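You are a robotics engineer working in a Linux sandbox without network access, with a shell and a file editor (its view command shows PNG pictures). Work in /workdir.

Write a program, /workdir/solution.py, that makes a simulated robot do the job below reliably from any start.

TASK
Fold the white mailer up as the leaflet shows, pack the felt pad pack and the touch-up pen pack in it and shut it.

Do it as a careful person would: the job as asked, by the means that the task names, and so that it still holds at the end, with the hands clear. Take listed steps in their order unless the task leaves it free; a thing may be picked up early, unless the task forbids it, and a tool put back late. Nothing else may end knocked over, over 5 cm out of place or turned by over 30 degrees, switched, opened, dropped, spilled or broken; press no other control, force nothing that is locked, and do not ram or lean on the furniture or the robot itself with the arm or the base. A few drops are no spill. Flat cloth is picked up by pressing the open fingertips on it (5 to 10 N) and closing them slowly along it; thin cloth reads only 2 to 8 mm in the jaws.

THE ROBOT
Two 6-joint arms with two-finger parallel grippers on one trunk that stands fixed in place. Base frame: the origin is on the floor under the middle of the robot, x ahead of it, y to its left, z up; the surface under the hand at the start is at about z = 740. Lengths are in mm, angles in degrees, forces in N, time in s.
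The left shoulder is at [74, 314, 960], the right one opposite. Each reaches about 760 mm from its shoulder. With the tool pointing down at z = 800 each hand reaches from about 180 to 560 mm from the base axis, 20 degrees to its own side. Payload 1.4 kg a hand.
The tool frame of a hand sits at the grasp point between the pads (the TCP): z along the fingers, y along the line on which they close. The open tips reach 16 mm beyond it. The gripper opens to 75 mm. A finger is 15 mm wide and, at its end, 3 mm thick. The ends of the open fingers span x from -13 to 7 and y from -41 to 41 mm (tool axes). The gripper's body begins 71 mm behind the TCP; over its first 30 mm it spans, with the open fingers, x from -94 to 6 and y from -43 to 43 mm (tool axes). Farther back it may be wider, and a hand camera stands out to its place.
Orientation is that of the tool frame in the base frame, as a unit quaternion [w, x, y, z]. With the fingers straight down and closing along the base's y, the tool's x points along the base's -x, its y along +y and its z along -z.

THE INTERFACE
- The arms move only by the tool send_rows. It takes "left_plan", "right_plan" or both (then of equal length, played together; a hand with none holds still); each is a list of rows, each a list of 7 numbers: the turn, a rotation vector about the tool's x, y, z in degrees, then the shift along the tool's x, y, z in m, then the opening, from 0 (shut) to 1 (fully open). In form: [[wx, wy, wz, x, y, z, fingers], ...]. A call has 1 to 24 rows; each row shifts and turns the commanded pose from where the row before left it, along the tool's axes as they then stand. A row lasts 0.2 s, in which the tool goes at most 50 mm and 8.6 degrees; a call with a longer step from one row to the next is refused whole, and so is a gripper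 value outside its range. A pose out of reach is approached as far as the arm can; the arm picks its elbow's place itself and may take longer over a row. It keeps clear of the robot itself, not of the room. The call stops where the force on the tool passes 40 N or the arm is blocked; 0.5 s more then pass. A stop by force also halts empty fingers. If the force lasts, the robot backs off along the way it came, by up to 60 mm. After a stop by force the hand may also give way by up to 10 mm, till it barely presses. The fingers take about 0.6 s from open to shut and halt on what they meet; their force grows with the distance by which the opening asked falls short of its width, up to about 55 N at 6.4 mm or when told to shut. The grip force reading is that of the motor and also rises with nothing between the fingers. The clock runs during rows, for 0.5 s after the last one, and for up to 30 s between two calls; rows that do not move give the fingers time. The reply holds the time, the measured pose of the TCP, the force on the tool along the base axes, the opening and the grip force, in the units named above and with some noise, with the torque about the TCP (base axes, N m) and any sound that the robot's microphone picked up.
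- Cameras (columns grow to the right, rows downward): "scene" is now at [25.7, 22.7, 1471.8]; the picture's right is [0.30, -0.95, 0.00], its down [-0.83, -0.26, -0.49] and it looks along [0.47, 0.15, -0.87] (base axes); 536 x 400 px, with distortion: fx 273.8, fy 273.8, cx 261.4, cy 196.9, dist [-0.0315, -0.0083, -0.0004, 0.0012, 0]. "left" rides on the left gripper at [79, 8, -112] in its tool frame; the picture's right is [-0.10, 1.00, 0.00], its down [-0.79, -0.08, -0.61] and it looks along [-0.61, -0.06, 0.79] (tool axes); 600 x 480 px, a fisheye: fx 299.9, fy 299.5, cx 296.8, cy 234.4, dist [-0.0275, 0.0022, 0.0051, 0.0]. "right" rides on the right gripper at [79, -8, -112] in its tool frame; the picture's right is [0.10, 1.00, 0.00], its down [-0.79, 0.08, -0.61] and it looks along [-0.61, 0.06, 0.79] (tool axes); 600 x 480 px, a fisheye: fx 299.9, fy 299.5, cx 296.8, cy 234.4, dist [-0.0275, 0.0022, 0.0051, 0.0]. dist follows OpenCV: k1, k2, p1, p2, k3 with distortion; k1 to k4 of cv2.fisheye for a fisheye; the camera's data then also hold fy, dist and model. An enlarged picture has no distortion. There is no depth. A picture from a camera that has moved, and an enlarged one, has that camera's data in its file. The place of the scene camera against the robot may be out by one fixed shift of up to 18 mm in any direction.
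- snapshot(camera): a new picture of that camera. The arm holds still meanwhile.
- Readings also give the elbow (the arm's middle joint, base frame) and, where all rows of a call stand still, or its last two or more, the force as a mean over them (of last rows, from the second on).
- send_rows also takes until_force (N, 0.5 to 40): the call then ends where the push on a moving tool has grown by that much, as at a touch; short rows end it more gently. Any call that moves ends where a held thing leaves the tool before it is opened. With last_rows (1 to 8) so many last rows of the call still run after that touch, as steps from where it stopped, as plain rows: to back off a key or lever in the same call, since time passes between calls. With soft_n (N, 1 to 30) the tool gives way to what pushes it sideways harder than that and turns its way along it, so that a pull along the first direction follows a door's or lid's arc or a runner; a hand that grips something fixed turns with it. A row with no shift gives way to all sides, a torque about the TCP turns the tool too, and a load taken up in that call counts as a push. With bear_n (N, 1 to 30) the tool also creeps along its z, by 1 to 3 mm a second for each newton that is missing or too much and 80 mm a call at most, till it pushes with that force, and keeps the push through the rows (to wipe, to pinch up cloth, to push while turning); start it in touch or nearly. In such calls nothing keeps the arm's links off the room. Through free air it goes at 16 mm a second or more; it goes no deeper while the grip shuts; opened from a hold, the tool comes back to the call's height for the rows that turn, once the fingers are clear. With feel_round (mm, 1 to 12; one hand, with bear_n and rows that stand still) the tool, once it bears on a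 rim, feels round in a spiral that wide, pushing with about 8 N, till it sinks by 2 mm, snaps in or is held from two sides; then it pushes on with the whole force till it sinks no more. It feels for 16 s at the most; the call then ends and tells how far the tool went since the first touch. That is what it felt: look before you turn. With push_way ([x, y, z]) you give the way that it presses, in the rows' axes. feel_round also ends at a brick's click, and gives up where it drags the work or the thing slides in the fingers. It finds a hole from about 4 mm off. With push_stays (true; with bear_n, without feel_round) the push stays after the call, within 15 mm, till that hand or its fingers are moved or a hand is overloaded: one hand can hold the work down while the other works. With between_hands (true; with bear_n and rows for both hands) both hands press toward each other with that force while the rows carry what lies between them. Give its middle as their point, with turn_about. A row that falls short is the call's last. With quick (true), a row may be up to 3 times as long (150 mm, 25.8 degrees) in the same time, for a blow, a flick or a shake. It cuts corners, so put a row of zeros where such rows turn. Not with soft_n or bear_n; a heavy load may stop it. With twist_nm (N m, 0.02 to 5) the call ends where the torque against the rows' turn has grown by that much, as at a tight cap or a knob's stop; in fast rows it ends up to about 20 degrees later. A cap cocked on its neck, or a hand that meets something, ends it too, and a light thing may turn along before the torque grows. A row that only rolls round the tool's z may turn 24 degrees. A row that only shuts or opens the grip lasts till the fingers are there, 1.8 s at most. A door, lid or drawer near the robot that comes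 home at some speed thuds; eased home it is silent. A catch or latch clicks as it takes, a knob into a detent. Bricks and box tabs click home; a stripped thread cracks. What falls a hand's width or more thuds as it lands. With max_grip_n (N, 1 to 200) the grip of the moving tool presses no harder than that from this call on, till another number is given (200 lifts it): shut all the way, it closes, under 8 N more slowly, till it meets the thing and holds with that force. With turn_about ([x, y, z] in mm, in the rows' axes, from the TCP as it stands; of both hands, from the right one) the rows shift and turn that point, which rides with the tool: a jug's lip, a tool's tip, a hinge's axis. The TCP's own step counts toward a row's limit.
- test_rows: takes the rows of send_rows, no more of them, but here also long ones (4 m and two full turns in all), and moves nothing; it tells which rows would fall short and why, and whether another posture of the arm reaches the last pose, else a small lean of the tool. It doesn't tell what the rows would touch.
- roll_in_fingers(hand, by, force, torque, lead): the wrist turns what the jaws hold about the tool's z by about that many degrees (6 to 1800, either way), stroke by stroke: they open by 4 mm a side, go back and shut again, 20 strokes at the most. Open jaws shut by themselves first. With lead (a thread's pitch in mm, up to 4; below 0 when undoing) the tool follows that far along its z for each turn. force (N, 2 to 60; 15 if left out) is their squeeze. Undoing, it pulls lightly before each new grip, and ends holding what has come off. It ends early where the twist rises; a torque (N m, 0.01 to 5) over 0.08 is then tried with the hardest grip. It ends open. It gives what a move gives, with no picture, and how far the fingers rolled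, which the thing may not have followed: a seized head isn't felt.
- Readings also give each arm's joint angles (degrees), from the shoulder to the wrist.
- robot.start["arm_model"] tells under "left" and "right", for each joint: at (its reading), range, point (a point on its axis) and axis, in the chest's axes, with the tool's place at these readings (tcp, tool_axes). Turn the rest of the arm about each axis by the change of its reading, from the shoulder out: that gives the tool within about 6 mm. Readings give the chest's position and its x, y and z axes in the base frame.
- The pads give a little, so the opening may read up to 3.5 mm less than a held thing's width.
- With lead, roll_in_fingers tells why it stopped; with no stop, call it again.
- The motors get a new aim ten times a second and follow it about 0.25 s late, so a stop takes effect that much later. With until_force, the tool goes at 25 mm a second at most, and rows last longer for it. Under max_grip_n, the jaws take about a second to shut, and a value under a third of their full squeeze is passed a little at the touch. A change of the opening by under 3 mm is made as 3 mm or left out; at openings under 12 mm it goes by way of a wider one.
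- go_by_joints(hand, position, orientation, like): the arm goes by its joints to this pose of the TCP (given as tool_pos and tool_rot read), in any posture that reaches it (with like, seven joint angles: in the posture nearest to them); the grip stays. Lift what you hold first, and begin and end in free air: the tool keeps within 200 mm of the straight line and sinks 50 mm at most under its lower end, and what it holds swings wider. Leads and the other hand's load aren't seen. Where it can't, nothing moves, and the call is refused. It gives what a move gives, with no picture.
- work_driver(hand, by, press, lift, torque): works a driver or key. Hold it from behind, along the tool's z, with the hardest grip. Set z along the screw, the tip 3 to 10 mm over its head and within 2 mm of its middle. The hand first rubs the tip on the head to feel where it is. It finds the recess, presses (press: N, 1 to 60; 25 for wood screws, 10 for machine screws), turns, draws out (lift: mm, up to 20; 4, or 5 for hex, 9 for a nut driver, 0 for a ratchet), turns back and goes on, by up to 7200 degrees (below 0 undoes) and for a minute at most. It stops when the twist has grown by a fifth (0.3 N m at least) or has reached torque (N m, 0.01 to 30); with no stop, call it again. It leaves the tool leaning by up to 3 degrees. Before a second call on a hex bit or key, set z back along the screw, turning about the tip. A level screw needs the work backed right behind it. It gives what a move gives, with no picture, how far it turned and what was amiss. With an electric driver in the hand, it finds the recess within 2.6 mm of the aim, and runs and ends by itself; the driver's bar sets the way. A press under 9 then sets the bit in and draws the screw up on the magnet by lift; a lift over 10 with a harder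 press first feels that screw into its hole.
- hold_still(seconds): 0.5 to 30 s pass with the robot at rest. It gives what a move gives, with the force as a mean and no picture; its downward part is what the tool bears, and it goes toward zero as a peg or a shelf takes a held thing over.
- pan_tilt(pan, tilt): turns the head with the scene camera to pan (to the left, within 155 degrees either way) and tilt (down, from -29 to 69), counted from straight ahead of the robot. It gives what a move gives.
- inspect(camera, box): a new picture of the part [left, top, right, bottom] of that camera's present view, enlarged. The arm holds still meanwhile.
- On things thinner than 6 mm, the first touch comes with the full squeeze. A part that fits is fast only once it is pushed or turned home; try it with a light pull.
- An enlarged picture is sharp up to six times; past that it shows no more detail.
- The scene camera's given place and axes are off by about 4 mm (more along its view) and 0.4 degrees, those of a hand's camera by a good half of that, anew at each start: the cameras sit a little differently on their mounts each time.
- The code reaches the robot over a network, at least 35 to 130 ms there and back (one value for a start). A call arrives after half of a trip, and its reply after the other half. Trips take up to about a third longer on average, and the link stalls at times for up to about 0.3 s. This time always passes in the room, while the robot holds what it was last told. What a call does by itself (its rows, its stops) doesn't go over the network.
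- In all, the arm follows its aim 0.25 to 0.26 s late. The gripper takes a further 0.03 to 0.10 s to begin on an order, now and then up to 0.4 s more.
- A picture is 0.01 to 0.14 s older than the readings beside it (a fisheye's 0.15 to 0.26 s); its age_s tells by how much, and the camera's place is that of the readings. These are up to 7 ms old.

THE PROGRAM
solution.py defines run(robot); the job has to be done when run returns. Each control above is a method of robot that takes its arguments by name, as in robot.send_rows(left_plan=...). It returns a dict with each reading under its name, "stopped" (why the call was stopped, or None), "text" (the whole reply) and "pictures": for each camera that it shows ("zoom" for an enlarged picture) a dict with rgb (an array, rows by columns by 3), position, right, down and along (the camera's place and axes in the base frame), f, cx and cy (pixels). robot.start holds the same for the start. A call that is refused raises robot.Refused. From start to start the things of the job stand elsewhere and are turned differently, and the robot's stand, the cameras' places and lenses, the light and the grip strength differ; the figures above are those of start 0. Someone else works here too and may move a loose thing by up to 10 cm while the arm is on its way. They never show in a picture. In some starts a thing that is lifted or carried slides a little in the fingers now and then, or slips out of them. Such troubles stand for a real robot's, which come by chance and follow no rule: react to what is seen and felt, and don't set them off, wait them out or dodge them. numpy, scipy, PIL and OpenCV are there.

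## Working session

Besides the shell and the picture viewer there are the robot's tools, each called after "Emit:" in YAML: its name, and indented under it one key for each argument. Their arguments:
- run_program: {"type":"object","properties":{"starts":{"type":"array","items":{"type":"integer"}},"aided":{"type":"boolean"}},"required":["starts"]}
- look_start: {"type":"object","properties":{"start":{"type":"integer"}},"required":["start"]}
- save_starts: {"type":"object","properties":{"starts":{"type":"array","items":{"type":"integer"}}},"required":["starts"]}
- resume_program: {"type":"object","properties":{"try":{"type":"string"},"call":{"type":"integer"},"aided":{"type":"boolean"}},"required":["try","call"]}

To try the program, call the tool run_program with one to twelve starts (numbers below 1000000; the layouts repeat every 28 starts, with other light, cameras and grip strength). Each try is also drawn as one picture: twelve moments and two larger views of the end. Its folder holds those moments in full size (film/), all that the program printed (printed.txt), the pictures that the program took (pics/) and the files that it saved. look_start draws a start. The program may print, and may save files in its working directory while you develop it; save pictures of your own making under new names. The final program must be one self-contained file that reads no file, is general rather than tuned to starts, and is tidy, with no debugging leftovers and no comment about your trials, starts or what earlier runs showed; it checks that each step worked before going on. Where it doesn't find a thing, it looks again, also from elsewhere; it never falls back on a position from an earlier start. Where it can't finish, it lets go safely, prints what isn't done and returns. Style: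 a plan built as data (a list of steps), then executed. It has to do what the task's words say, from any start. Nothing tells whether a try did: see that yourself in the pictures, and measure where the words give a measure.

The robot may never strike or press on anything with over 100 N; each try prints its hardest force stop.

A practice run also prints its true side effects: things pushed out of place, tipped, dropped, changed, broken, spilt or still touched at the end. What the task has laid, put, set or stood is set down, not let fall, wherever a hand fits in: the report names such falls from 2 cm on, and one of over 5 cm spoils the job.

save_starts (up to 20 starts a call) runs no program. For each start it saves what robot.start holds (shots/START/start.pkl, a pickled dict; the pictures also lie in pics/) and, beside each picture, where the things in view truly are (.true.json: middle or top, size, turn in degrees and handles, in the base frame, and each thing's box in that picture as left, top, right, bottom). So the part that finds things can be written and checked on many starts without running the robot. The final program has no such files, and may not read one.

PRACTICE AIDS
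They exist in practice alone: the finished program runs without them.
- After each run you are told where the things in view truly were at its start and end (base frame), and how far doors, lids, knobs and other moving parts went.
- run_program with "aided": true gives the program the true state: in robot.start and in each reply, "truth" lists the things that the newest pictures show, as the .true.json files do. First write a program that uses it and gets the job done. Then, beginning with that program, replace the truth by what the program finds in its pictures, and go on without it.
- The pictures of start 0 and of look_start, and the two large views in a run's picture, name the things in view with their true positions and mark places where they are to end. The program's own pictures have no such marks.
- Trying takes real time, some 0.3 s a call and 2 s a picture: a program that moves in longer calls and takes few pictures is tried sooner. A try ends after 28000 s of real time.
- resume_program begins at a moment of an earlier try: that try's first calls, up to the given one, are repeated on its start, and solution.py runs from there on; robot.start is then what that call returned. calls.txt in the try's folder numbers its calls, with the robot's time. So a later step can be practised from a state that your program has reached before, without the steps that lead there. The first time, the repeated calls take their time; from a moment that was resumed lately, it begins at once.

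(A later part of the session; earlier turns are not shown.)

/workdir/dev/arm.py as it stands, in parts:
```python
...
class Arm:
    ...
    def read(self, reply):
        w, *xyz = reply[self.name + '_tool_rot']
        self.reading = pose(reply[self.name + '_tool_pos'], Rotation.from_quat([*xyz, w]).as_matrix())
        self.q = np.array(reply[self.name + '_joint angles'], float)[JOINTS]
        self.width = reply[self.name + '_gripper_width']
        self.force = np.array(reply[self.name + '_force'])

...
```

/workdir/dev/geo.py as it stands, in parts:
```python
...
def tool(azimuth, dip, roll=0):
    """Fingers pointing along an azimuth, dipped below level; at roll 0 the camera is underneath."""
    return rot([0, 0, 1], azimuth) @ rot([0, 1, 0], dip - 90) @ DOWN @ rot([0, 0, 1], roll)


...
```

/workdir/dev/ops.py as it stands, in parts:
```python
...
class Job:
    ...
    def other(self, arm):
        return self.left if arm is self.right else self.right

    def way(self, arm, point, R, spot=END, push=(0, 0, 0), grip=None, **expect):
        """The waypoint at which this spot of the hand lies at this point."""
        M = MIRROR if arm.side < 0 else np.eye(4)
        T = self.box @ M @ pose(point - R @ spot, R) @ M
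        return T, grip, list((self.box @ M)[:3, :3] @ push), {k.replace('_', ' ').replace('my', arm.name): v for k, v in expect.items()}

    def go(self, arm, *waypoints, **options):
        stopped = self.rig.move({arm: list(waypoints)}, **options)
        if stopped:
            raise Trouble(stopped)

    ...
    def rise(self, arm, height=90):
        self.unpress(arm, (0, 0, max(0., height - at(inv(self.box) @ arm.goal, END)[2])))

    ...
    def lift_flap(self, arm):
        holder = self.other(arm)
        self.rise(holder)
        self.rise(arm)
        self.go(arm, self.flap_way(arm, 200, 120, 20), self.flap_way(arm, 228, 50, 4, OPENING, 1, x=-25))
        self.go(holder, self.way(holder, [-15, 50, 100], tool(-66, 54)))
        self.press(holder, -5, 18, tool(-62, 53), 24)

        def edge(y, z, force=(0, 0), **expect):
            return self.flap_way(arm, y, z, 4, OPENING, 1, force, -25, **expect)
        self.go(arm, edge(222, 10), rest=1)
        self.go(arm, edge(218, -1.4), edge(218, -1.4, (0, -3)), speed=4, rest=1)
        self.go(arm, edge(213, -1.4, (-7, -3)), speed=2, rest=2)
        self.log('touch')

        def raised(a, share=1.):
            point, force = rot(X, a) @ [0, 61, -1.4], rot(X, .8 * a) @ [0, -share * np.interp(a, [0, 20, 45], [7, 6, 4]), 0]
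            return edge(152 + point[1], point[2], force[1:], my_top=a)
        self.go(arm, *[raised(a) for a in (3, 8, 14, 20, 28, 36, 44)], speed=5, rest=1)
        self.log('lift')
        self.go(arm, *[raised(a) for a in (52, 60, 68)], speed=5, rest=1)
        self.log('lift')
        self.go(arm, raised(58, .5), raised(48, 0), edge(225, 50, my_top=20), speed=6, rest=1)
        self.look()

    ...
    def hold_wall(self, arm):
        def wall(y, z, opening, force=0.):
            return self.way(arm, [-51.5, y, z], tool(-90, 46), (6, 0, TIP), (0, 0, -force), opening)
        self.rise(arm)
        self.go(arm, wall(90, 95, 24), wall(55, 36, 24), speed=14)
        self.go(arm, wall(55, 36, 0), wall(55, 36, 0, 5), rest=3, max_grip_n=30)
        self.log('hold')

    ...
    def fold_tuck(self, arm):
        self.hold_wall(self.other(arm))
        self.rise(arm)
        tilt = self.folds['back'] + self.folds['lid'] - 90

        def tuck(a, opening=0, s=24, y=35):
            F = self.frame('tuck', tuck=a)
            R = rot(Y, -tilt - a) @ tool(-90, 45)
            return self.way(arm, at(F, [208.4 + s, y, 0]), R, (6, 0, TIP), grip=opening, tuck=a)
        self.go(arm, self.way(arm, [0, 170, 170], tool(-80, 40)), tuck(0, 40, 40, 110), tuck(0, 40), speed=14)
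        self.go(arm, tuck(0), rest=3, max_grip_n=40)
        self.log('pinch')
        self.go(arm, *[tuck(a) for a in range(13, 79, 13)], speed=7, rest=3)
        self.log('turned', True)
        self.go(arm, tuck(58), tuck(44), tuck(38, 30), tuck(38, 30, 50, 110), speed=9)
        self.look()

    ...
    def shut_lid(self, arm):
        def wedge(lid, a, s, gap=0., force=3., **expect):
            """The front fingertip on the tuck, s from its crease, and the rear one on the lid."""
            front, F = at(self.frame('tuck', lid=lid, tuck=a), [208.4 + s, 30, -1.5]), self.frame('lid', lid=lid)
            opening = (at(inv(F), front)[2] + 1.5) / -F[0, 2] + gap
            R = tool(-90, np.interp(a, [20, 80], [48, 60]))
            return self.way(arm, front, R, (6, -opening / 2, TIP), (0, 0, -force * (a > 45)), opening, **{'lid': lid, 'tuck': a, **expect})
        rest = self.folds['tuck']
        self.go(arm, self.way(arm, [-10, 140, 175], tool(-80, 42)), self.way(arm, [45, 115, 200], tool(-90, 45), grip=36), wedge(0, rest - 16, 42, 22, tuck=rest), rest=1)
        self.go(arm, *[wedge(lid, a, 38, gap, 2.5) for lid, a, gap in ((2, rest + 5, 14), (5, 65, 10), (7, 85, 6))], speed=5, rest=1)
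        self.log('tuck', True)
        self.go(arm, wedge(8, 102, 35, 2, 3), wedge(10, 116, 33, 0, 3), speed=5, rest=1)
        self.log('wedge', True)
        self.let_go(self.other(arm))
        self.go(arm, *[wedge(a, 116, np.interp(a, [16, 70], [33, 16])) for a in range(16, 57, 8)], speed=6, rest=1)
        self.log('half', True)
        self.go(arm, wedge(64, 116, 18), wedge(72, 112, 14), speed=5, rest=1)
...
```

```bash
cd /workdir/dev; cat aided.py dbg.py dry.py mk.py scan.py body.py flat.py util.py mont.py
```

```text
def _log(self,tag,pic=False):
    if pic: zoom(self.rig,at(self.box,[10,0,45]),80)
    o=' '.join(f"{a.name[0]}{at(inv(self.box)@a.now,END).round(1)}F{a.force.round()}w{a.width:.0f}" for a in self.rig.arms.values() if at(a.now,END)[2]<920 and a in self.rig.moved)
    print(f"  {self.rig.calls} {tag}: {news(self)} | {o}")
def news(self):
    now=fine(self.rig.reply).split(); seen=SEEN.copy(); SEEN.update({re.match('[a-z]+=|.',w).group():w for w in now})
    return ' '.join(w for w in now if w not in seen.values())
SEEN={}
import re
_play=Rig.play
def _played(self,plans,**k):
    self.moved=list(plans); return _play(self,plans,**k)
Rig.play=_played
def _look(self):
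    for P,h in(([10,70,45],55),([10,-70,45],55),([10,0,45],80)):
        zoom(self.rig,at(self.box,P),h)
        self.folds.update({k:t['now'] for k,t in truth(self.rig.reply).items() if 'now' in t})
    self.box=true_box(self.rig.reply,self.box)
    print('  look',self.box[:2,3],' '.join(f"{''.join(w[0] for w in k.split()) if ' ' in k else k}={v:.0f}" for k,v in self.folds.items() if abs(v)>1.5))
def _sight(self,a):
    settle(self.rig); sight(self.rig,a,self.box,quiet=True)
Job.log,Job.look,Job.sight=_log,_look,_sight
def _tipshot(self,a,y=None):
    pic=dict(self.rig.hand_pics[a.name]); u,v=project(pic,a.mount,np.array([0,y if y is not None else -a.side*a.width/2,12.]))
    self.rig.call('inspect',camera=a.name,box=[int(u-40),int(v-36),int(u+40),int(v+28)])
Job.tipshot=_tipshot
_call=Rig.call
def _counted(self,c,**k):
    self.calls+=1; r=_call(self,c,**k)
    extra=set(r)-KNOWN
    extra={k for k in extra if not any(w in k for w in('joints allow','mean force','times; it'))}
    if extra: print('   ',self.calls,{k:str(r[k])[:80] for k in extra})
    return r
KNOWN={h+k for h in HANDS for k in('_tool_pos','_tool_rot','_force','_moment','_gripper_width','_grasp_force','_joint angles','_elbow')}|{'time','text','stopped','pictures','truth','chest position','chest axes','head pan, tilt'}
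Rig.call=_counted; Rig.calls=0
def dump(job):
    return {'arms':{n:a.__dict__ for n,a in job.rig.arms.items()},'job':{k:v for k,v in job.__dict__.items() if k not in('rig','left','right')},
            'scene':{k:v for k,v in job.rig.scene.items() if k!='rgb'},'calls':job.rig.calls}
def restore(robot,st):
    job=Job.__new__(Job); rig=job.rig=Rig.__new__(Rig); rig.robot=robot; rig.reply=robot.start; rig.arms={}; rig.heard=set(); rig.moved=[]
    for n,d in st['arms'].items(): rig.arms[n]=Arm.__new__(Arm); rig.arms[n].__dict__.update(d)
    job.left=rig.left=rig.arms['left']; job.right=rig.right=rig.arms['right']; job.__dict__.update(st['job']); rig.scene=st['scene']; rig.calls=st['calls']
    return job
def run(robot):
    if STATE:
        job=restore(robot,pickle.loads(zlib.decompress(base64.b64decode(STATE))))
    else:
        job=Job(robot); job.box=true_box(robot.start); calibrate(job.rig,job.box)
        job.rig.move({a:[job.way(a,[-60,230,130],tool(-60,55))] for a in job.rig.arms.values()},speed=35,spin=8)
    job.rig.hand_pics={n:dict(f=300.,cx=298.,cy=238.,model='fisheye',dist=[-.0275,.002,.005,0]) for n in HANDS}
    for k,(name,*args) in list(enumerate(PLAN))[FIRST:LAST]:
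        pickle.dump(dump(job),open(f'state{k}.pkl','wb')); print(f'== {k} {name} {args} call {job.rig.calls}')
        try: getattr(job,name)(*[job.rig.arms.get(a,a) for a in args])
        except Trouble as e: print('TROUBLE',e); job.log('end',True); return
    pickle.dump(dump(job),open(f'state{k+1}.pkl','wb')); print('== end call',job.rig.calls)


import pickle, time, base64, zlib
np.set_printoptions(precision=1, suppress=True, linewidth=170)
NAMES={'front wall':'front','back wall':'back','lid':'lid','tuck flap':'tuck',**{s+a:s+b for s in('left ','right ') for a,b in(('front ear','front ear'),('back ear','back ear'),('lid wing','wing'),('outer wall','outer'),('wall top','top'),('inner wall','inner'))}}
def truth(r):
    return {NAMES.get(k,k):t for t in r.get('truth',[]) for k in[t['name'].replace('white mailer ','')]}
def true_box(r,old=None):
    th=truth(r)
    if 'white mailer' not in th: return old
    m=th['white mailer']; nm={'front':(-51.5,0),'back':(51.5,0),'left outer':(0,93),'right outer':(0,-93)}
    A=[(v,th[k]['pivot'][:2]) for k,v in nm.items() if k in th]+[((0,0),m['centre'][:2])]
    x=least_squares(lambda x:np.r_[np.ravel([at(pose([x[0],x[1],0],rot([0,0,1],x[2])),[*a,0])[:2]-b for a,b in A]),x[2]-m['yaw']-90],[*m['centre'][:2],m['yaw']+90]).x
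    return pose([*x[:2],741.4],rot([0,0,1],x[2]))
def zoom(rig,P,half):
    cam=rig.scene; u,v=project(cam,camera_pose(cam),np.array(P,float))
    return rig.call('inspect',camera='scene',box=[int(max(0,u-half)),int(max(0,v-half*.74)),int(min(536,u+half)),int(min(400,v+half*.74))])['pictures']['zoom']
def fine(r):
    th=truth(r); m=th.get('white mailer',{})
    return ' '.join(f"{''.join(w[0] for w in k.split()) if ' ' in k else k}={t['now']:.0f}" for k,t in sorted(th.items()) if 'now' in t and abs(t['now'])>1.5)+(f" @{m['centre'][0]:.0f},{m['centre'][1]:.0f},{m['centre'][2]:.0f} y{m['yaw']+90:.0f} t{m['tilt']}" if m else '')
def settle(rig):
    for _ in range(4):
        if all(np.abs(a.goal_q-a.q).max()<1.5 for a in rig.arms.values()): return
        before=[a.q for a in rig.arms.values()]; rig.call('hold_still',seconds=.6)
        if all(np.abs(a.q-b).max()<.15 for a,b in zip(rig.arms.values(),before)): return
def sight(rig,a,B,first=False,wide=False,quiet=False):
    pic=rig.call('snapshot',camera=a.name)['pictures'][a.name]
    if first: a.mount=fit_mount([pic],a.mount)
    N=a.now; C,_,n,fr=fit_flat(pic,lambda x:(nudge(N,x)@a.mount,B),np.array([8,8,8,4,4,4.]),*([] if wide or first else [(8,4,3,3)]))
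    if fr>.75 and n>60: a.learn(C)
    if not quiet: print('cal',a.name[0],n,round(fr,2),*gap(N,C@inv(a.mount)))
def calibrate(rig,B):
    L,R=rig.left,rig.right
    rig.move({a:[pose([250,a.side*420,950],DOWN)] for a in(L,R)},speed=45,spin=8)
    rig.call('pan_tilt',pan=0,tilt=60); rig.scene=rig.call('snapshot',camera='scene')['pictures']['scene']
    c=B[:3,3]
    for k,(dx,dy,dz,az,dip,roll) in enumerate([(-70,130,130,50,80,0),(-20,110,90,85,55,0),(-30,100,80,80,50,70),(-70,110,80,20,55,0),(-50,110,80,50,55,-60)]):
        rig.move({a:[pose(c+[dx,a.side*dy,dz],tool(-a.side*az,dip,-a.side*roll))] for a in(L,R)},speed=40,spin=8,rest=2); settle(rig)
        for a in(L,R): sight(rig,a,B,k==0,k<2,quiet=True)
def handzoom(rig,a,P,half=30):
    pic=rig.scene_hands[a.name]; u,v=project(pic,a.mount,np.array(P,float))
    return rig.call('inspect',camera=a.name,box=[int(u-half),int(v-half*.8),int(u+half),int(v+half*.8)])['pictures']['zoom']
"""dry.py first last [x y yaw] [p:rows]: clearances along the plan, offline"""
import sys,pickle,inspect,numpy as np,cv2,body
src=''.join(open(f'/workdir/dev/{n}.py').read() for n in('geo','arm','flat','dbg'))
exec(src); exec(compile(open('/workdir/dev/ops.py').read(),'ops','exec'))
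a=[v for v in sys.argv[1:] if ':' not in v]; first,last=int(a[0]),int(a[1]); cx,cy,yaw=map(float,a[2:5]) if len(a)>2 else(450,0,0)
want=[int(k) for v in sys.argv[1:] if v[:2]=='p:' for k in v[2:].split(',')]; LIM=([float(v[2:]) for v in sys.argv[1:] if v[:2]=='l:']+[6])[0]
class Robot: start=pickle.load(open('/workdir/shots/6/start.pkl','rb'))
job=Job(Robot); job.box=pose([cx,cy,741.4],rot(Z,yaw)); state={'tilt':0.}; queue=[]; row=0; step=-1; ims=[]
HAND='tip finger carriage body motor lug cam stalk'.split()
ROOM=[('chest',body.Hull(body.cube((-70,125),(-230,230),(860,915))),np.eye(4)),('plate',body.Hull(body.cube((-70,125),(-420,420),(880,905))),np.eye(4)),
      ('leaflet',body.Hull(np.array([(x,y,z) for y in(0,-420) for x,z in((0,0),(134,265),(193,0))],float)),pose([cx+90,cy-195,740]))]
def note(self,paths,k,n):
    new={}
    for p in paths.values():
        if k<len(p) and isinstance(p[k],tuple): new.update(next((v for v in p[k] if isinstance(v,dict)),{}))
    old=dict(state); state.update(new)
    queue.extend({key:old.get(key,0)+(v-old.get(key,0))*t for key,v in state.items()} for t in np.arange(1,n+1)/n)
def play(self,plans,**kw):
    global row
    near={}; n=max(map(len,plans.values())); r0=row; margin=(99,'')
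    for i in range(n):
        for a,p in plans.items(): a.goal_q,a.grip,a.push=p[i]; a.q=a.goal_q; a.reading=a.chain(a.q)[0]; a.width=a.grip
        st=dict(queue[min(i,len(queue)-1)]); row+=1
        if not first<=step<=last: continue
        B=job.box
        if st['tilt']: B=B@hinge(np.array([51.5,0,0]),Y,st['tilt']); st['back']=max(st['tilt'],st.get('back',0))
        ps={a:body.parts(a,a.goal_q,a.grip) for a in self.arms.values()}; d=body.vs_parts(*ps.values(),36); d={k:v-(8 if all(n.rstrip('+-') in HAND for n in k) else 28) for k,v in d.items()}
        d={('L'+k[0],'R'+k[1]):v for k,v in d.items()}
        for a in ps:
            if a not in plans and not any(queue[0].get(k)!=queue[-1].get(k) for k in queue[-1]): continue
            e={**body.vs_box(ps[a],B,st,LIM),**body.vs_table(ps[a]),**body.vs_parts([p for p in ps[a] if p[0]!='upper'],ROOM,20)}
            d.update({(a.name[0].upper()+m,t):v for (m,t),v in e.items() if m[:3]!='tip' or v<-2.5})
            m=np.minimum(a.q-a.range[:,0],a.range[:,1]-a.q); margin=min(margin,(m.min(),f'{a.name[0]}J{m.argmin()+1}'))
        for k,v in d.items():
            if v<LIM and v<near.get(k,(99,))[0]: near[k]=(v,row)
        if row in want:
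            it=body.scene(B,st,*ps.values()); ims.append(np.hstack([body.draw(it,az,el,job.box[:3,3]+[0,0,70],1.0,(500,380)) for az,el in((180,12),(180,90),(110,15))])); cv2.putText(ims[-1],str(row),(3,15),0,.5,0)
    queue.clear()
    best={}
    for (m,t),(v,r) in sorted(near.items(),key=lambda t:t[1]): best.setdefault((m[0],t.rstrip('+-')),f'{m}/{t}:{v:.0f}@{r}')
    if near or margin[0]<8: print(f'   line {[f.lineno for f in inspect.stack() if f.filename=="ops"][-1]} rows {r0+1}-{row}:',' '.join(list(best.values())[:5]),f'{margin[1]} margin {margin[0]:.0f}' if margin[0]<8 else '')
Rig.note,Rig.play=note,play; Rig.call=lambda *a,**k:{}
Job.log=Job.sight=Job.tipshot=lambda *a,**k:None
Job.look=lambda s:s.folds.update({k:v for k,v in state.items() if k!='tilt'})
job.rig.move({a:[pose([250,a.side*420,950],DOWN),job.way(a,[-60,230,130],tool(-60,55))] for a in job.rig.arms.values()})
try:
    for step,(name,*args) in list(enumerate(PLAN))[:last+1]:
        if step>=first: print(step,name,args,'row',row)
        getattr(job,name)(*[job.rig.arms.get(a,a) for a in args])
except Trouble as e: print('TROUBLE',e,[f.lineno for f in inspect.trace() if f.filename=='ops'])
print('rows',row)
if ims: cv2.imwrite('/tmp/m.png',np.vstack(ims))
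"""mk.py [run number] [first step] [last step]: build the aided practice program"""
import sys,glob,base64,zlib,pickle
a=sys.argv[1:]; run=a[0] if a else '-'; first=int(a[1]) if len(a)>1 else 0; last=int(a[2]) if len(a)>2 else 99
st=''
if run!='-':
    f=glob.glob(f'/workdir/runs/{int(run):03d}_*/state{first}.pkl')[0]; raw=open(f,'rb').read(); st=base64.b64encode(zlib.compress(raw)).decode(); print(f.split('/')[-2],'call',pickle.loads(raw)['calls'])
s=''.join(open(f'/workdir/dev/{n}.py').read() for n in('geo','arm','flat','dbg','ops','aided'))+f'STATE={st!r}; FIRST={first}; LAST={last}\n'
open('/workdir/solution.py','w').write(s); compile(s,'s','exec')
import sys,pickle,numpy as np,cv2,body
exec(''.join(open(f'/workdir/dev/{n}.py').read() for n in('geo','arm','flat','dbg','ops')))
class Robot: start=pickle.load(open('/workdir/shots/6/start.pkl','rb'))
job=Job(Robot); L,R=job.left,job.right
ROOM=[('chest',body.Hull(body.cube((-70,125),(-420,420),(870,915))),np.eye(4))]
POSES=[(430,0),(460,0),(430,70),(460,70)]
def ik(a,T):
    q0=np.array([0,45,100,0,60,0.])*[a.side,1,1,1,a.side,a.side]
    q=a.solve(job.way(a,[-60,230,130],tool(-60,55))[0],np.array([10,40,100,0,80,20.])*[a.side,1,1,1,1,a.side])[0]
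    H=a.true_chain(q)[0]
    for t in(.25,.5,.75,1): q,miss=a.solve(blend(H,T,t),q)
    return q,miss
def test(point,Rt,spot=END,grip=0,folds={},arm=None,poses=POSES,other=None,tilt=0):
    a=arm or L; jm=99; d={}
    for c in poses:
        job.box=pose([*c,741.4]); q,miss=ik(a,job.way(a,np.array(point,float),Rt,np.array(spot,float))[0])
        m=np.minimum(q-a.range[:,0],a.range[:,1]-q); 
        if miss>1: return -1,'J%d'%(m.argmin()+1),{}
        if m.min()<jm: jm,j=m.min(),m.argmin()+1
        ps=body.parts(a,q,grip)
        e={**body.vs_parts([p for p in ps if p[0]!='upper'],ROOM,30)}
        if c==poses[0]:
            e.update({k:v for k,v in {**body.vs_box(ps,job.box@hinge(np.array([51.5,0,0]),Y,tilt),folds),**body.vs_table(ps)}.items() if k[0][:3]!='tip' or v<-2.5})
            if other:
                b=job.other(a); qb,_=ik(b,job.way(b,np.array(other[0],float),other[1])[0]); e.update(body.vs_parts(ps,body.parts(b,qb,0),25))
        for k,v in e.items(): d[k]=min(v,d.get(k,99))
    return jm,'J%d'%j,d
def line(tag,r): print(tag,f'{r[1]}:{r[0]:.0f}',body.worst(r[2],3))
LEAF=body.Hull(np.array([(x,y,z) for y in(0,-420) for x,z in((0,0),(134,265),(193,0))],float))
POSES=[(430,75),(450,20)]
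def grid(tag,point,arm,folds,azs,dips,rolls,ignore=(),**kw):
    """table: for each dip (rows) and az (columns) the best roll and its smallest clearance"""
    print(tag,'az',list(azs))
    for dip in dips:
        row=[]
        for az in azs:
            cells=[]
            for roll in rolls:
                jm,j,d=test(point,tool(az,dip,roll),arm=arm,folds=folds,**kw)
                d={k:v for k,v in d.items() if not(k[0][:3]=='tip' and k[1] in ignore)}
                k=min(d,key=d.get) if d else('','-'); c=min(d.get(k,25),25)
                cells.append((min(c,jm) if jm>0 else -99,f"r{roll}:{j+'='+str(round(jm)) if jm<c else k[0][:3]+'/'+''.join(w[0] for w in k[1].split())+'='+str(round(c))}"))
            row.append(f'{max(cells)[1]:17s}' if max(cells)[0]>-99 else ' '*17)
        print(f' {dip:2d}',' '.join(row))
"""Offline design tool: convex parts of the arms, clearances, drawing."""
import numpy as np, cv2
from scipy.spatial import ConvexHull,cKDTree
from geo import *
def cube(x,y,z): return np.array(list(itertools.product(x,y,z)),float)
def cyl(a,b,r,n=10):
    a,b=np.array(a,float),np.array(b,float); d=unit(b-a); u=unit(np.cross(d,[.3,.5,.8])); v=np.cross(d,u)
    ring=np.array([u*np.cos(t)+v*np.sin(t) for t in np.arange(n)*2*np.pi/n])*r/np.cos(np.pi/n)**.5
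    return np.r_[a+ring,b+ring]
class Hull:
    def __init__(s,V):
        h=ConvexHull(V); s.V=V; eq=np.unique(h.equations.round(4),axis=0); s.N,s.d=eq[:,:3],eq[:,3]
        s.faces=[]
        for n,d in zip(s.N,s.d):
            P=V[np.abs(V@n+d)<.05]
            if len(P)<3: continue
            c=P.mean(0); u=unit(P[0]-c); v=np.cross(n,u); s.faces.append((P[np.argsort(np.arctan2((P-c)@v,(P-c)@u))],n))
        pts=[V]
        for P,n in s.faces:
            for a,b in zip(P,np.roll(P,-1,0)):
                k=int(np.linalg.norm(a-b)/6)+1; pts.append(a+(b-a)*np.arange(k)[:,None]/k)
        s.P=np.unique(np.concatenate(pts).round(1),axis=0); s.tree=cKDTree(s.P); s.c=V.mean(0); s.r=np.linalg.norm(V-s.c,axis=1).max()
    def sd(s,P): return (P@s.N.T+s.d).max(1)
def finger(sg):
    m=np.array([1,sg,1])
    a=np.array([[6,0,16],[-6,0,16],[6,3,16],[-6,3,16],[6,0,-20],[-30,0,-20],[6,10,-20],[-12,15,-20],[-30,5,-20]],float)
    b=np.array([[6,0,-20],[-30,0,-20],[6,10,-20],[-12,15,-20],[-30,5,-20],[6,0,-56],[6,22,-56],[-30,26,-56],[-86,0,-52],[-86,12,-56]],float)
    return Hull(a*m),Hull(b*m),Hull(cube((-90,6),(0,26),(-54,-71))*m)
FING={s:finger(s) for s in(1,-1)}
BODY=Hull(cube((-94,6),(-43,43),(-71,-90))); MOT=Hull(cyl((-44,0,-90),(-44,0,-195),29)); LUG=Hull(cube((-90,-70),(-14,14),(-88,-112)))
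CAM={s:Hull(np.r_[(cube((-12,12),(-12,12),(-22,2))@rot([0,1,0],-38).T)+[79,8*s,-112]]) for s in(1,-1)}
STALK={s:Hull(cyl((-15,0,-122),(85,8*s,-122),6,4)) for s in(1,-1)}
M5=Hull(cyl((0,0,30),(0,0,97),30)); BR=Hull(cube((-30,70),(-32,32),(22,45))); J4=Hull(cube((40,100),(-34,34),(-30,40)))
_c={}
def bar(L,r):
    k=(round(L),r)
    if k not in _c: _c[k]=Hull(cyl((0,0,0),(0,0,k[0]),r,8))
    return _c[k]
def frame(p,z,x=(.3,.5,.8)):
    z=unit(z); y=unit(np.cross(z,x)); return pose(p,np.c_[np.cross(y,z),y,z])
def parts(arm,q,w,chain=None):
    T,ax,pt=(chain or arm.true_chain)(q); s=arm.side; out=[]
    for sg in(1,-1):
        F=T@pose([0,sg*w/2,0])
        out+=[(n+'+-'[sg<0],h,F) for n,h in zip(('tip','finger','carriage'),FING[sg])]
    out+=[('body',BODY,T),('motor',MOT,T),('lug',LUG,T),('cam',CAM[s],T),('stalk',STALK[s],T)]
    W=at(T,[-44,0,-166]); F=frame(W,pt[4]-W,pt[3]-W)
    out+=[('m5',M5,F),('bracket',BR,F),('j4',J4,F)]
    d=pt[3]-pt[2]; d-=ax[2]*(d@ax[2]); up=unit(np.cross(ax[2],d)); up*=np.sign(up@(pt[2]-pt[1])); e=pt[3]-d+up*60
    for n,a,b,r in(('fore',pt[3],e,36),('upper',pt[2],pt[1],45)): out.append((n,bar(np.linalg.norm(b-a),r),frame(a,b-a)))
    return out
def slab(name):
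    o=PANELS[name][3]; o=o.astype('f4')
    lo,hi=o.min(0),o.max(0); G=np.array([(x,y) for x in np.arange(lo[0]+1,hi[0],5) for y in np.arange(lo[1]+1,hi[1],5) if cv2.pointPolygonTest(o,(float(x),float(y)),False)>0]).reshape(-1,2)
    E=np.concatenate([a+(b-a)*np.arange(int(np.linalg.norm(a-b)/2)+1)[:,None]/(int(np.linalg.norm(a-b)/2)+1) for a,b in zip(o,np.roll(o,-1,0))])
    P=np.r_[G,E]; return np.c_[P,np.zeros(len(P))],Hull(np.r_[np.c_[o,np.full(len(o),1.5)],np.c_[o,np.full(len(o),-1.5)]].astype(float))
SLAB={n:slab(n) for n in PANELS}
def vs_box(ps,B,folds,lim=25):
    out={}
    for n,T in panel_poses(B,folds).items():
        P,H=SLAB[n]; c=at(T,H.c)
        for m,h,F in ps:
            if np.linalg.norm(c-at(F,h.c))>H.r+h.r+lim: continue
            X=inv(F)@T; d=min(h.sd(at(X,P)).min()-1.5,H.sd(at(inv(X),h.P)).min())
            if d<lim: out[m,n]=d
    return out
def vs_parts(pa,pb,lim=40):
    out={}
    for m,h,F in pa:
        for n,g,G in pb:
            if np.linalg.norm(at(G,g.c)-at(F,h.c))>g.r+h.r+lim: continue
            X=inv(F)@G; d=min(h.sd(at(X,g.P)).min(),g.sd(at(inv(X),h.P)).min())
            if 0<d<lim: d=max(d,min(d*2.5,h.tree.query(at(X,g.P))[0].min()-4))
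            if d<lim: out[m,n]=d
    return out
def vs_table(ps,lim=25):
    return {(m,'table'):d for m,h,F in ps for d in[at(F,h.V)[:,2].min()-740] if d<lim}
def worst(d,k=4): return ' '.join(f'{a}/{b}:{v:.0f}' for (a,b),v in sorted(d.items(),key=lambda t:t[1])[:k])
def draw(items,eye_az,eye_el,centre,scale=1.2,size=(520,420)):
    """items: (hull, pose, colour); z-buffered orthographic view"""
    d=-np.array([np.cos(np.radians(eye_el))*np.cos(np.radians(eye_az)),np.cos(np.radians(eye_el))*np.sin(np.radians(eye_az)),np.sin(np.radians(eye_el))])
    r=unit(np.cross(d,[0,0,1])) if abs(eye_el)<89 else np.array([0,-1.,0]); dn=np.cross(d,r); M=np.array([r,dn,d])
    im=np.full((size[1],size[0],3),(150,185,215),'u1'); Z=np.full(im.shape[:2],1e9); X,Y=np.meshgrid(np.arange(size[0]),np.arange(size[1]))
    for h,T,col in items:
        for P,n in h.faces:
            n=M@T[:3,:3]@n
            if n[2]>-.02: continue
            Q=(at(T,P)-centre)@M.T*scale+[size[0]/2,size[1]/2,0]
            x0,y0=np.maximum(Q[:,:2].min(0).astype(int)-1,0); x1,y1=np.minimum(Q[:,:2].max(0).astype(int)+2,size)
            if x1<=x0 or y1<=y0: continue
            m=np.zeros((y1-y0,x1-x0),'u1'); U=(Q[:,:2]-[x0,y0]).round().astype('i4'); cv2.fillPoly(m,[U],1); cv2.polylines(m,[U],True,2)
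            z=np.clip(Q[0,2]-(n[0]*(X[y0:y1,x0:x1]-Q[0,0])+n[1]*(Y[y0:y1,x0:x1]-Q[0,1]))/n[2],Q[:,2].min(),Q[:,2].max())
            ok=(m>0)&(z<Z[y0:y1,x0:x1]); Z[y0:y1,x0:x1][ok]=z[ok]
            c=np.array(col)*(.55+.45*abs(n@unit([.3,.6,.75]))); sub=im[y0:y1,x0:x1]; sub[ok]=c; sub[ok&(m==2)]=c*.6
    return im
def scene(B,folds,*arms):
    it=[(SLAB[n][1],T,(255,255,255)) for n,T in panel_poses(B,folds).items()]
    for ps,col in zip(arms,((230,140,90),(90,110,230))): it+=[(h,F,col) for m,h,F in ps if m!='upper']
    return it


def fit_flat(pic, place, spread, reaches=(40, 25, 14, 8, 4, 3, 3)):
    """Fit the flat blank's outline. place(x) gives the camera's and the blank's pose."""
    blue = cv2.GaussianBlur(pic['rgb'][:, :, 2].astype('f4'), (0, 0), .7)
    dark = cv2.dilate(cv2.erode((pic['rgb'].max(2) < 85).astype('u1'), np.ones((7, 7))), np.ones((15, 15)))
    dark = dark.astype('f4')
    P, x = EDGE_POINT + [0, 0, CARD / 2], np.zeros(len(spread))
    for reach in reaches:
        C, T = place(x)
        uv = project(pic, C, at(T, P))
        n = unit(project(pic, C, at(T, P + np.cross([0, 0, 1], EDGE_NORMAL))) - uv)[:, ::-1] * [1, -1]
        n *= np.sign(((project(pic, C, at(T, P + EDGE_NORMAL)) - uv) * n).sum(1))[:, None]
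        s = np.arange(-reach - 1, reach + 1.1, .5)
        profile = sample(blue, uv[:, None] + n[:, None] * s[:, None])
        drop, s = (profile[:, :-4] - profile[:, 4:]) * (profile[:, :-4] > 110), s[2:-2]
        k = np.clip(np.argmax(drop * np.exp(-.5 * (s / reach) ** 2), 1), 1, len(s) - 2)
        a, b, c = (drop[np.arange(len(k)), k + i] for i in (-1, 0, 1))
        found = uv + n * (s[k] + .5 * np.clip(.5 * (a - c) / (a - 2 * b + c - 1e-6), -1, 1))[:, None]
        ok = (b > 20) & (uv > 4).all(1) & (uv < np.array(blue.shape[::-1]) - 4).all(1)
        ok &= (sample(dark, found) < .1) & (sample(dark, uv) < .1)

        def misfit(x):
            C, T = place(x)
            return np.r_[((project(pic, C, at(T, P[ok])) - found[ok]) * n[ok]).sum(1), x / spread * .3]
        fit = least_squares(misfit, x, loss='cauchy', f_scale=max(.4, reach / 6), max_nfev=8)
        x = fit.x
    good = (np.abs(fit.fun[:ok.sum()]) < 1).sum()
    return *place(x), good, good / max(ok.sum(), 1)


def finger_tips(pic, mount):
    """Pixels of the two open fingertips in a hand camera's picture, or None where they do not stand out."""
    found = []
    s = np.arange(-16, 16.01, .25)
    X, Y = np.meshgrid(s, s)
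    for uv in project(pic, mount, TIP_MARKS):
        patch = sample(pic['rgb'].max(2).astype('f4'), np.stack([X, Y], -1) + uv)
        low, high = np.percentile(patch, (6, 65))
        labels = cv2.connectedComponents((patch < (low + high) / 2).astype('u1'))[1]
        finger = labels == np.bincount(labels[-1][labels[-1] > 0], minlength=2).argmax()
        end = finger & (Y < Y[finger].min() + 3)
        if high - low < 60 or not 12 < end.sum() / 16 < 22:
            return None
        found.append(uv + [X[end].mean(), Y[end].mean()])
    return np.array(found)


TIP_MARKS = np.array([[5.2, -39.4, 14.3], [5.2, 39.4, 14.3]])


def fit_mount(pics, mount):
    """The hand camera's pose in the tool frame, from where it sees the fingertips."""
    tips = [t for t in (finger_tips(pic, mount) for pic in pics) if t is not None]
    if not tips:
        return mount
    tips, spread = np.median(tips, 0), np.array([2, 2, 2, .25, .25, .25])
    fit = least_squares(lambda x: np.r_[(project(pics[0], nudge(mount, x), TIP_MARKS) - tips).ravel() / .3,
                                        x / spread], np.zeros(6))
    return nudge(mount, fit.x)
import numpy as np, cv2, json
def load(f):
    c=json.load(open(f[:-4]+'.json')); c={k:(np.array(v) if isinstance(v,list) else v) for k,v in c.items()}
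    c['rgb']=cv2.imread(f)[:,:,::-1].copy(); return c
def proj(c,P):
    P=np.asarray(P,float)-c['position']; z=P@c['along']; x=P@c['right']/z; y=P@c['down']/z
    if c.get('model')=='fisheye':
        X=P@c['right'];Y=P@c['down'];r=np.hypot(X,Y)+1e-9; t=np.arctan2(r,z); k=c['dist']
        td=t*(1+k[0]*t**2+k[1]*t**4+k[2]*t**6+k[3]*t**8); x=X/r*td; y=Y/r*td
    elif c.get('model')=='radial':
        k1,k2,p1,p2,k3=c['dist']; r2=x*x+y*y; g=1+k1*r2+k2*r2**2+k3*r2**3
        x,y=x*g+2*p1*x*y+p2*(r2+2*x*x),y*g+p1*(r2+2*y*y)+2*p2*x*y
    return np.stack([x*c['f']+c['cx'],y*c.get('fy',c['f'])+c['cy']],-1)
def rect(c,o,ex,ey,xr,yr,s):
    X,Y=np.meshgrid(np.arange(xr[0]*s,xr[1]*s)/s,np.arange(yr[1]*s,yr[0]*s,-1)/s)
    uv=proj(c,np.array(o)+X[...,None]*ex+Y[...,None]*ey).astype(np.float32)
    return cv2.remap(c['rgb'],uv[...,0],uv[...,1],cv2.INTER_CUBIC)
def grid(im,xr,yr,s,step=10):
    im=im.copy(); ov=im.copy()
    for x in range(int(np.ceil(xr[0]/step))*step,xr[1],step):
        u=int((x-xr[0])*s); cv2.line(ov,(u,0),(u,im.shape[0]),(255,0,0) if x%50==0 else (0,120,255),1)
        if x%(2*step)==0: cv2.putText(im,str(x),(u+1,10),0,.35,(255,255,0),1);cv2.putText(ov,str(x),(u+1,10),0,.35,(255,255,0),1)
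    for y in range(int(np.ceil(yr[0]/step))*step,yr[1],step):
        v=int((yr[1]-y)*s); cv2.line(ov,(0,v),(im.shape[1],v),(255,0,0) if y%50==0 else (0,120,255),1)
        if y%(2*step)==0: cv2.putText(im,str(y),(0,v-1),0,.35,(255,255,0),1);cv2.putText(ov,str(y),(0,v-1),0,.35,(255,255,0),1)
    return cv2.addWeighted(im,.65,ov,.35,0)
def save(im,f='/tmp/m.png'): cv2.imwrite(f,im[:,:,::-1])
import sys,glob
from PIL import Image, ImageDraw
def mont(files,cols=3,out='/tmp/m.png',scale=1.0):
    ims=[Image.open(f).convert('RGB') for f in files]
    w=int(max(i.width for i in ims)*scale); h=int(max(i.height for i in ims)*scale)
    W=Image.new('RGB',(w*min(cols,len(ims)),h*((len(ims)+cols-1)//cols)))
    for k,(im,f) in enumerate(zip(ims,files)):
        im=im.resize((int(im.width*scale),int(im.height*scale)),Image.LANCZOS)
        ImageDraw.Draw(im).text((3,3),f.split('/')[-1],fill=(255,0,0)); W.paste(im,((k%cols)*w,(k//cols)*h))
    W.save(out)
if __name__=='__main__':
    mont(sys.argv[3:],int(sys.argv[1]),scale=float(sys.argv[2]))
```

```bash
cd /workdir; ls runs | tail -5; ls runs/048*; ls runs/048*/pics | tail -5; ls runs/047*/pics | tail -4; cat runs/048*/printed.txt | tail -20; ls pics; ls shots/6 shots/6/pics
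```

```text
044_start6
045_start6
046_start6
047_start6
048_start6
calls.txt
film
film.png
pics
printed.txt
solution.py
state10.pkl
state11.pkl
state12.pkl
248_zoom.png
249_zoom.json
249_zoom.png
254_zoom.json
254_zoom.png
221_zoom.json
221_zoom.png
222_zoom.json
222_zoom.png
== 10 fold_tuck ['left'] call 182
  190 pinch: back=89 front=89 lt=82 lw=5 rbe=90 rfe=90 ri=99 ro=90 rt=80 rw=5 @458,-28,741 y7 t0 | 
  192 turned: li=97 lid=2 tuck=69 @460,-29,743 y6 t1 | l[ 17.4  29.4 170.6]F[-1.  2.  3.]w2
  193 open: lid=7 tuck=54 @460,-29,741 t0 | l[  6.7  31.5 154.3]F[-0.  0.  2.]w36
  195 pushed: tuck=70 @461,-29,744 t3 | l[ 25.9  28.  144.8]F[-1.  0.  7.]w36
  look [428.  -28.8] front=89 back=91 tuck=36 lfe=89 lbe=89 lw=5 lo=90 lt=82 li=97 rfe=90 rbe=90 rw=5 ro=90 rt=80 ri=99
== 11 fold_wing ['left'] call 199
  202 wing: front=90 li=85 lo=90 lt=94 lw=42 lid=26 @429,-43,754 y18 t7 | l[ 57.2  54.3 124. ]F[-3. 11.  9.]w0
  look [395.3 -38. ] front=90 back=91 tuck=36 lfe=90 lbe=89 lw=19 lo=90 lt=95 li=84 rfe=90 rbe=90 rw=5 ro=90 rt=80 ri=99
== 12 fold_wing ['right'] call 206
    209 {'left hand out of reach, approached as far as the arm can': "row 11 (row 11: the arm would meet the robot's body; short by 6.0 mm and 6.0 deg"}
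stopped: row 11 (row 11: the arm would meet the robot's body; short by 6.0 mm and 6.0 degrees)
TROUBLE row 11 (row 11: the arm would meet the robot's body; short by 6.0 mm and 6.0 degrees)
  210 end: lfe=90 li=84 lt=95 lw=19 lid=11 @384,-47,742 y44 t0 | l[ -2.3 119.  105.4]F[3. 1. 0.]w0
shots/6:
pics
start.pkl

shots/6/pics:
000_left.json
000_left.png
000_left.true.json
000_right.json
000_right.png
000_right.true.json
000_scene.json
000_scene.png
000_scene.true.json
```

```bash
cd /workdir/dev; python3 dry.py 10 13 457 -28 7
```

```text
10 fold_tuck ['left'] row 1211
   line 253 rows 1214-1234: Rfinger-/right inner:4@1234 Lbody/Rfinger-:5@1234 Rfinger-/right top:6@1234 
   line 253 rows 1235-1239: Rtip+/front:-6@1235 Rfinger+/right inner:4@1235 Rfinger-/right top:6@1235 
   line 254 rows 1240-1252: Lbody/Rcarriage-:-2@1246 Lcarriage-/front:4@1240 Lbody/Rbody:6@1248 
   line 261 rows 1253-1279: Rtip+/front:-6@1253 Rfinger+/right inner:4@1253 Rfinger-/right top:6@1253 
   line 262 rows 1280-1284: Lfinger+/tuck:-2@1281 
   line 264 rows 1285-1305: Rtip+/front:-6@1285 Lfinger+/tuck:-2@1289 Rfinger+/right inner:4@1285 Rfinger-/right top:6@1285 
   line 266 rows 1306-1323: Rtip+/front:-6@1306 Lfinger+/tuck:-2@1306 Rfinger+/right inner:4@1306 Rfinger-/right top:6@1306 
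11 fold_wing ['left'] row 1323
   line 278 rows 1324-1337: Rtip+/front:-6@1324 Lfinger-/left wing:0@1337 Rfinger+/right inner:4@1324 Rfinger-/right top:6@1324 
   line 279 rows 1338-1358: Ltip-/left wing:-6@1338 Rtip+/front:-6@1338 Rfinger+/right inner:4@1338 Rfinger-/right top:6@1338 
   line 281 rows 1359-1373: Rtip+/front:-6@1359 Rfinger+/right inner:4@1359 Rfinger-/right top:6@1359 
12 fold_wing ['right'] row 1373
   line 271 rows 1374-1380: Rtip+/front:-6@1374 Rfinger+/right inner:4@1374 Rfinger-/right top:6@1375 
   line 272 rows 1383-1392: Lfinger+/left inner:4@1392 Lfinger+/left top:6@1392 
   line 272 rows 1393-1397: Ltip-/front:-6@1393 Lfinger+/left inner:4@1393 Lfinger+/left top:6@1393 
   line 278 rows 1398-1410: Ltip-/front:-6@1398 Rfinger+/right wing:0@1410 Lfinger+/left inner:4@1398 Lfinger+/left top:6@1398 
   line 279 rows 1411-1431: Rtip+/right wing:-6@1411 Ltip-/front:-6@1411 Lfinger+/left inner:4@1411 Lfinger+/left top:6@1411 
   line 281 rows 1432-1446: Ltip-/front:-6@1432 Lfinger+/left inner:4@1432 Lfinger+/left top:6@1432 
13 shut_lid ['right'] row 1446
TROUBLE the right arm does not reach [528. -74. 954.] (joints [ 17.  62.  15.  87.  49. -76.]) [292, 36]
rows 1446
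```

```bash
cd /workdir/dev; python3 - <<'E'
s=open('ops.py').read()
s=s.replace("R = tool(-90, np.interp(a, [20, 80], [48, 60]))","R = tool(-90, np.interp(a, [25, 60, 100], [34, 46, 58]))")
s=s.replace("self.way(arm, [45, 115, 200], tool(-90, 45), grip=36), wedge(0, rest - 16, 42, 22, tuck=rest), rest=1)","self.way(arm, [45, 115, 195], tool(-90, 34), grip=36), wedge(0, rest - 14, 38, 16, tuck=rest), rest=1)")
s=s.replace("""        self.hold_wall(self.other(arm))
        self.rise(arm)
        tilt""","""        self.rise(arm)
        self.go(arm, self.way(arm, [-20, 170, 150], tool(-80, 45)))
        self.hold_wall(self.other(arm))
        tilt""")
open('ops.py','w').write(s)
E
python3 dry.py 10 13 457 -28 7 | grep -v 'Rtip+/front:-6@[0-9]* Rfinger+/right inner:4'
```

```text
10 fold_tuck ['left'] row 1211
   line 253 rows 1212-1224: Lcarriage-/front:4@1212 Lm5/Rm5:6@1224 
   line 255 rows 1236-1256: Rfinger-/right inner:4@1256 Rfinger-/right top:6@1256 
   line 263 rows 1278-1282: Lfinger+/tuck:-2@1279 
   line 265 rows 1283-1303: Rtip+/front:-6@1283 Lfinger+/tuck:-2@1287 Rfinger+/right inner:4@1283 Rfinger-/right top:6@1283 
   line 267 rows 1304-1321: Rtip+/front:-6@1304 Lfinger+/tuck:-2@1304 Rfinger+/right inner:4@1304 Rfinger-/right top:6@1304 
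11 fold_wing ['left'] row 1321
   line 279 rows 1322-1335: Rtip+/front:-6@1322 Lfinger-/left wing:0@1335 Rfinger+/right inner:4@1322 Rfinger-/right top:6@1322 
12 fold_wing ['right'] row 1371
   line 273 rows 1381-1390: Lfinger+/left inner:4@1390 Lfinger+/left top:6@1390 
   line 273 rows 1391-1395: Ltip-/front:-6@1391 Lfinger+/left inner:4@1391 Lfinger+/left top:6@1391 
   line 279 rows 1396-1408: Ltip-/front:-6@1396 Rfinger+/right wing:0@1408 Lfinger+/left inner:4@1396 Lfinger+/left top:6@1396 
   line 280 rows 1409-1429: Rtip+/right wing:-6@1409 Ltip-/front:-6@1409 Lfinger+/left inner:4@1409 Lfinger+/left top:6@1409 
   line 282 rows 1430-1444: Ltip-/front:-6@1430 Lfinger+/left inner:4@1430 Lfinger+/left top:6@1430 
13 shut_lid ['right'] row 1444
   line 293 rows 1445-1458:  rJ4 margin 3
   line 294 rows 1459-1470: Ltip-/front:-6@1459 Lfinger+/left inner:4@1459 Lfinger+/left top:6@1459 
   line 296 rows 1471-1476: Ltip-/front:-6@1471 Lfinger+/left inner:4@1471 Lfinger+/left top:6@1471 Lbody/tuck:6@1471 Lbody/left wing:6@1475 
   line 298 rows 1477-1483: Ltip-/front:-6@1477 Lfinger+/left inner:4@1478 Lfinger+/left top:6@1477 Lbody/left wing:6@1477 
   line 299 rows 1484-1496: Rfinger+/tuck:6@1494 
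rows 1535
```

```bash
cd /workdir/dev; python3 mk.py 47 10 14
```

```text
047_start6 call 182
```

Emit:
resume_program:
  try: "047_start6"
  call: 182
  aided: true

```text
start 6: the program ran to its end; ended at 469 s after 39 calls; force stops 1, the hardest at 43 N; side effects: ck box lid is still touched; ck box flap is still touched; picture: runs/049_start6/film.png
truly, at the start (base frame, mm): white mailer middle [450.0, -18.0, 741.0], turned -83.0 degrees; felt pad pack middle [523.0, -311.0, 748.0], turned -80.0 degrees; white mailer inside top [454.0, -18.0, 743.0], turned -83.0 degrees; touch-up pen pack middle [541.0, 303.0, 748.0], turned -81.0 degrees; white mailer right front ear middle [385.0, -139.0, 741.0], turned to -0.0 degrees (shut 90.0, open 0.0); white mailer front wall middle [370.0, -28.0, 741.0], turned to 0.0 degrees (shut 90.0, open 0.0); white mailer right outer wall middle [464.0, -140.0, 741.0], turned to -0.0 degrees (shut 90.0, open 0.0); white mailer right wall top middle [468.0, -172.0, 741.0], turned to -0.0 degrees (shut 90.0, open 0.0); white mailer right inner wall middle [472.0, -203.0, 741.0], turned to -0.0 degrees (shut 90.0, open 0.0); white mailer left front ear middle [359.0, 84.0, 741.0], turned to -0.0 degrees (shut 90.0, open 0.0); white mailer right back ear middle [542.0, -121.0, 741.0], turned to 0.0 degrees (shut 90.0, open 0.0); white mailer back wall middle [530.0, -9.0, 741.0], turned to -0.0 degrees (shut 90.0, open 0.0); white mailer left outer wall middle [436.0, 103.0, 741.0], turned to -0.0 degrees (shut 90.0, open 0.0); white mailer left wall top middle [432.0, 135.0, 741.0], turned to -0.0 degrees (shut 90.0, open 0.0); white mailer left back ear middle [516.0, 102.0, 741.0], turned to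 0.0 degrees (shut 90.0, open 0.0); white mailer right lid wing middle [621.0, -102.0, 741.0], turned to 0.0 degrees (shut 90.0, open 0.0)
truly, at the end (base frame, mm): white mailer middle [458.0, -8.0, 741.0], turned -93.0 degrees; felt pad pack middle [523.0, -311.0, 748.0], turned -80.0 degrees; white mailer inside top [462.0, -8.0, 743.0], turned -93.0 degrees; touch-up pen pack middle [541.0, 303.0, 748.0], turned -81.0 degrees; white mailer tuck flap middle [440.0, -7.0, 901.0], turned to 30.3 degrees (shut 90.0, open 0.0); white mailer left lid wing middle [470.0, 77.0, 834.0], turned to 81.8 degrees (shut 90.0, open 0.0); white mailer lid middle [485.0, -9.0, 844.0], turned to 26.3 degrees (shut 90.0, open 0.0); white mailer left wall top middle [462.0, 82.0, 800.0], turned to 82.7 degrees (shut 90.0, open 0.0); white mailer left front ear middle [433.0, 84.0, 769.0], turned to 89.4 degrees (shut 90.0, open 0.0); white mailer right lid wing middle [462.0, -94.0, 834.0], turned to 79.6 degrees (shut 90.0, open 0.0); white mailer left outer wall middle [462.0, 86.0, 771.0], turned to 89.6 degrees (shut 90.0, open 0.0); white mailer front wall middle [406.0, -5.0, 770.0], turned to 89.4 degrees (shut 90.0, open 0.0); white mailer right wall top middle [454.0, -98.0, 799.0], turned to 95.0 degrees (shut 90.0, open 0.0); white mailer back wall middle [509.0, -10.0, 771.0], turned to 91.3 degrees (shut 90.0, open 0.0); white mailer right inner wall middle [454.0, -94.0, 771.0], turned to 84.3 degrees (shut 90.0, open 0.0); white mailer right outer wall middle [453.0, -101.0, 771.0], turned to 89.5 degrees (shut 90.0, open 0.0)
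truly, parts that move: white mailer right front ear turns from 90 (shut) to 0 (open) degrees: -0 at the start, -0 to 89.5 on the way, 89.5 at the end; white mailer front wall turns from 90 (shut) to 0 (open) degrees: 0 at the start, 0 to 90 on the way, 89.4 at the end; white mailer right outer wall turns from 90 (shut) to 0 (open) degrees: -0 at the start, -0 to 89.6 on the way, 89.5 at the end; white mailer right wall top turns from 90 (shut) to 0 (open) degrees: -0 at the start, -0 to 95 on the way, 95 at the end; white mailer right inner wall turns from 90 (shut) to 0 (open) degrees: -0 at the start, -0 to 98.8 on the way, 84.3 at the end; white mailer left front ear turns from 90 (shut) to 0 (open) degrees: -0 at the start, -0 to 89.4 on the way, 89.4 at the end; white mailer right back ear turns from 90 (shut) to 0 (open) degrees: 0 at the start, 0 to 0 on the way, 0 at the end; white mailer back wall turns from 90 (shut) to 0 (open) degrees: -0 at the start, -0 to 91.3 on the way, 91.3 at the end
== 10 fold_tuck ['left'] call 182
  187 hold: back=89 front=90 lfe=89 li=97 lt=82 lw=5 rfe=90 ri=99 ro=90 rt=80 rw=5 @460,-28,741 y7 t0 | r[-50.  -51.3  40.1]F[-1. -1.  4.]w3
  189 pinch:  | 
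  191 turned: lid=3 tuck=74 @461,-29,742 y6 | l[ 26.7  31.  163.6]F[-2.  1.  2.]w2
  look [461.1 -29.2] front=90 back=89 tuck=37 lfe=89 lbe=89 lw=5 lo=90 lt=82 li=97 rfe=90 rbe=89 rw=5 ro=90 rt=80 ri=99
== 11 fold_wing ['left'] call 195
  198 wing: lo=90 lw=156 lid=-3 tuck=37 @462,-30,741 | l[39.5 48.3 97.7]F[-2.  2.  2.]w0
  look [461.6 -29.6] front=90 back=89 tuck=37 lfe=89 lbe=89 lw=81 lo=90 lt=82 li=97 rfe=90 rbe=89 rw=5 ro=90 rt=80 ri=99
== 12 fold_wing ['right'] call 202
  206 hold: lw=81 @463,-29,742 | l[-49.8  53.9  36.9]F[-1.  0.  4.]w3
  209 wing: rw=152 @464,-28,741 y7 | r[ 39.7 -48.5  98.6]F[-1.  0.  1.]w0
  look [464.  -28.2] front=90 back=89 tuck=37 lfe=89 lbe=89 lw=81 lo=90 lt=82 li=97 rfe=90 rbe=89 rw=79 ro=90 rt=80 ri=99
== 13 shut_lid ['right'] call 213
  216 tuck: back=91 front=89 lid=16 rw=79 tuck=49 @467,-24,741 | r[ 30.1 -24.9 165. ]F[ 4. -1.  9.]w46
  218 wedge: lid=17 tuck=48 | r[ 23.3 -24.3 158. ]F[-0. -8. 26.]w32
    220 {'stops so far': '1, the hardest at 43 N', 'stopped in row 12 (right hand)': 'the force on the tool passed its limit at 43 N (the readings are from after the '}
stopped: stopped in row 12 (right hand): the force on the tool passed its limit at 43 N (the readings are from after the stop); the commanded pose is now the measured one
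TROUBLE stopped in row 12 (right hand): the force on the tool passed its limit at 43 N (the readings are from after the stop); the commanded pose is now the measured one
  221 end: li=96 lt=83 lw=82 lid=26 ri=84 rt=95 rw=80 tuck=30 @458,-8,741 y-3 | r[ 13.6  -8.7 149.8]F[-1. -5. 12.]w35
```

```bash
cd /workdir; ls runs/049*/pics | grep png; python3 dev/mont.py 2 0.8 $(ls runs/049*/pics/*zoom.png | tail -4)
```

```text
224_zoom.png
234_zoom.png
236_zoom.png
237_zoom.png
238_zoom.png
241_zoom.png
243_zoom.png
244_zoom.png
245_zoom.png
253_zoom.png
255_zoom.png
256_zoom.png
257_zoom.png
260_zoom.png
263_zoom.png
266_zoom.png
```

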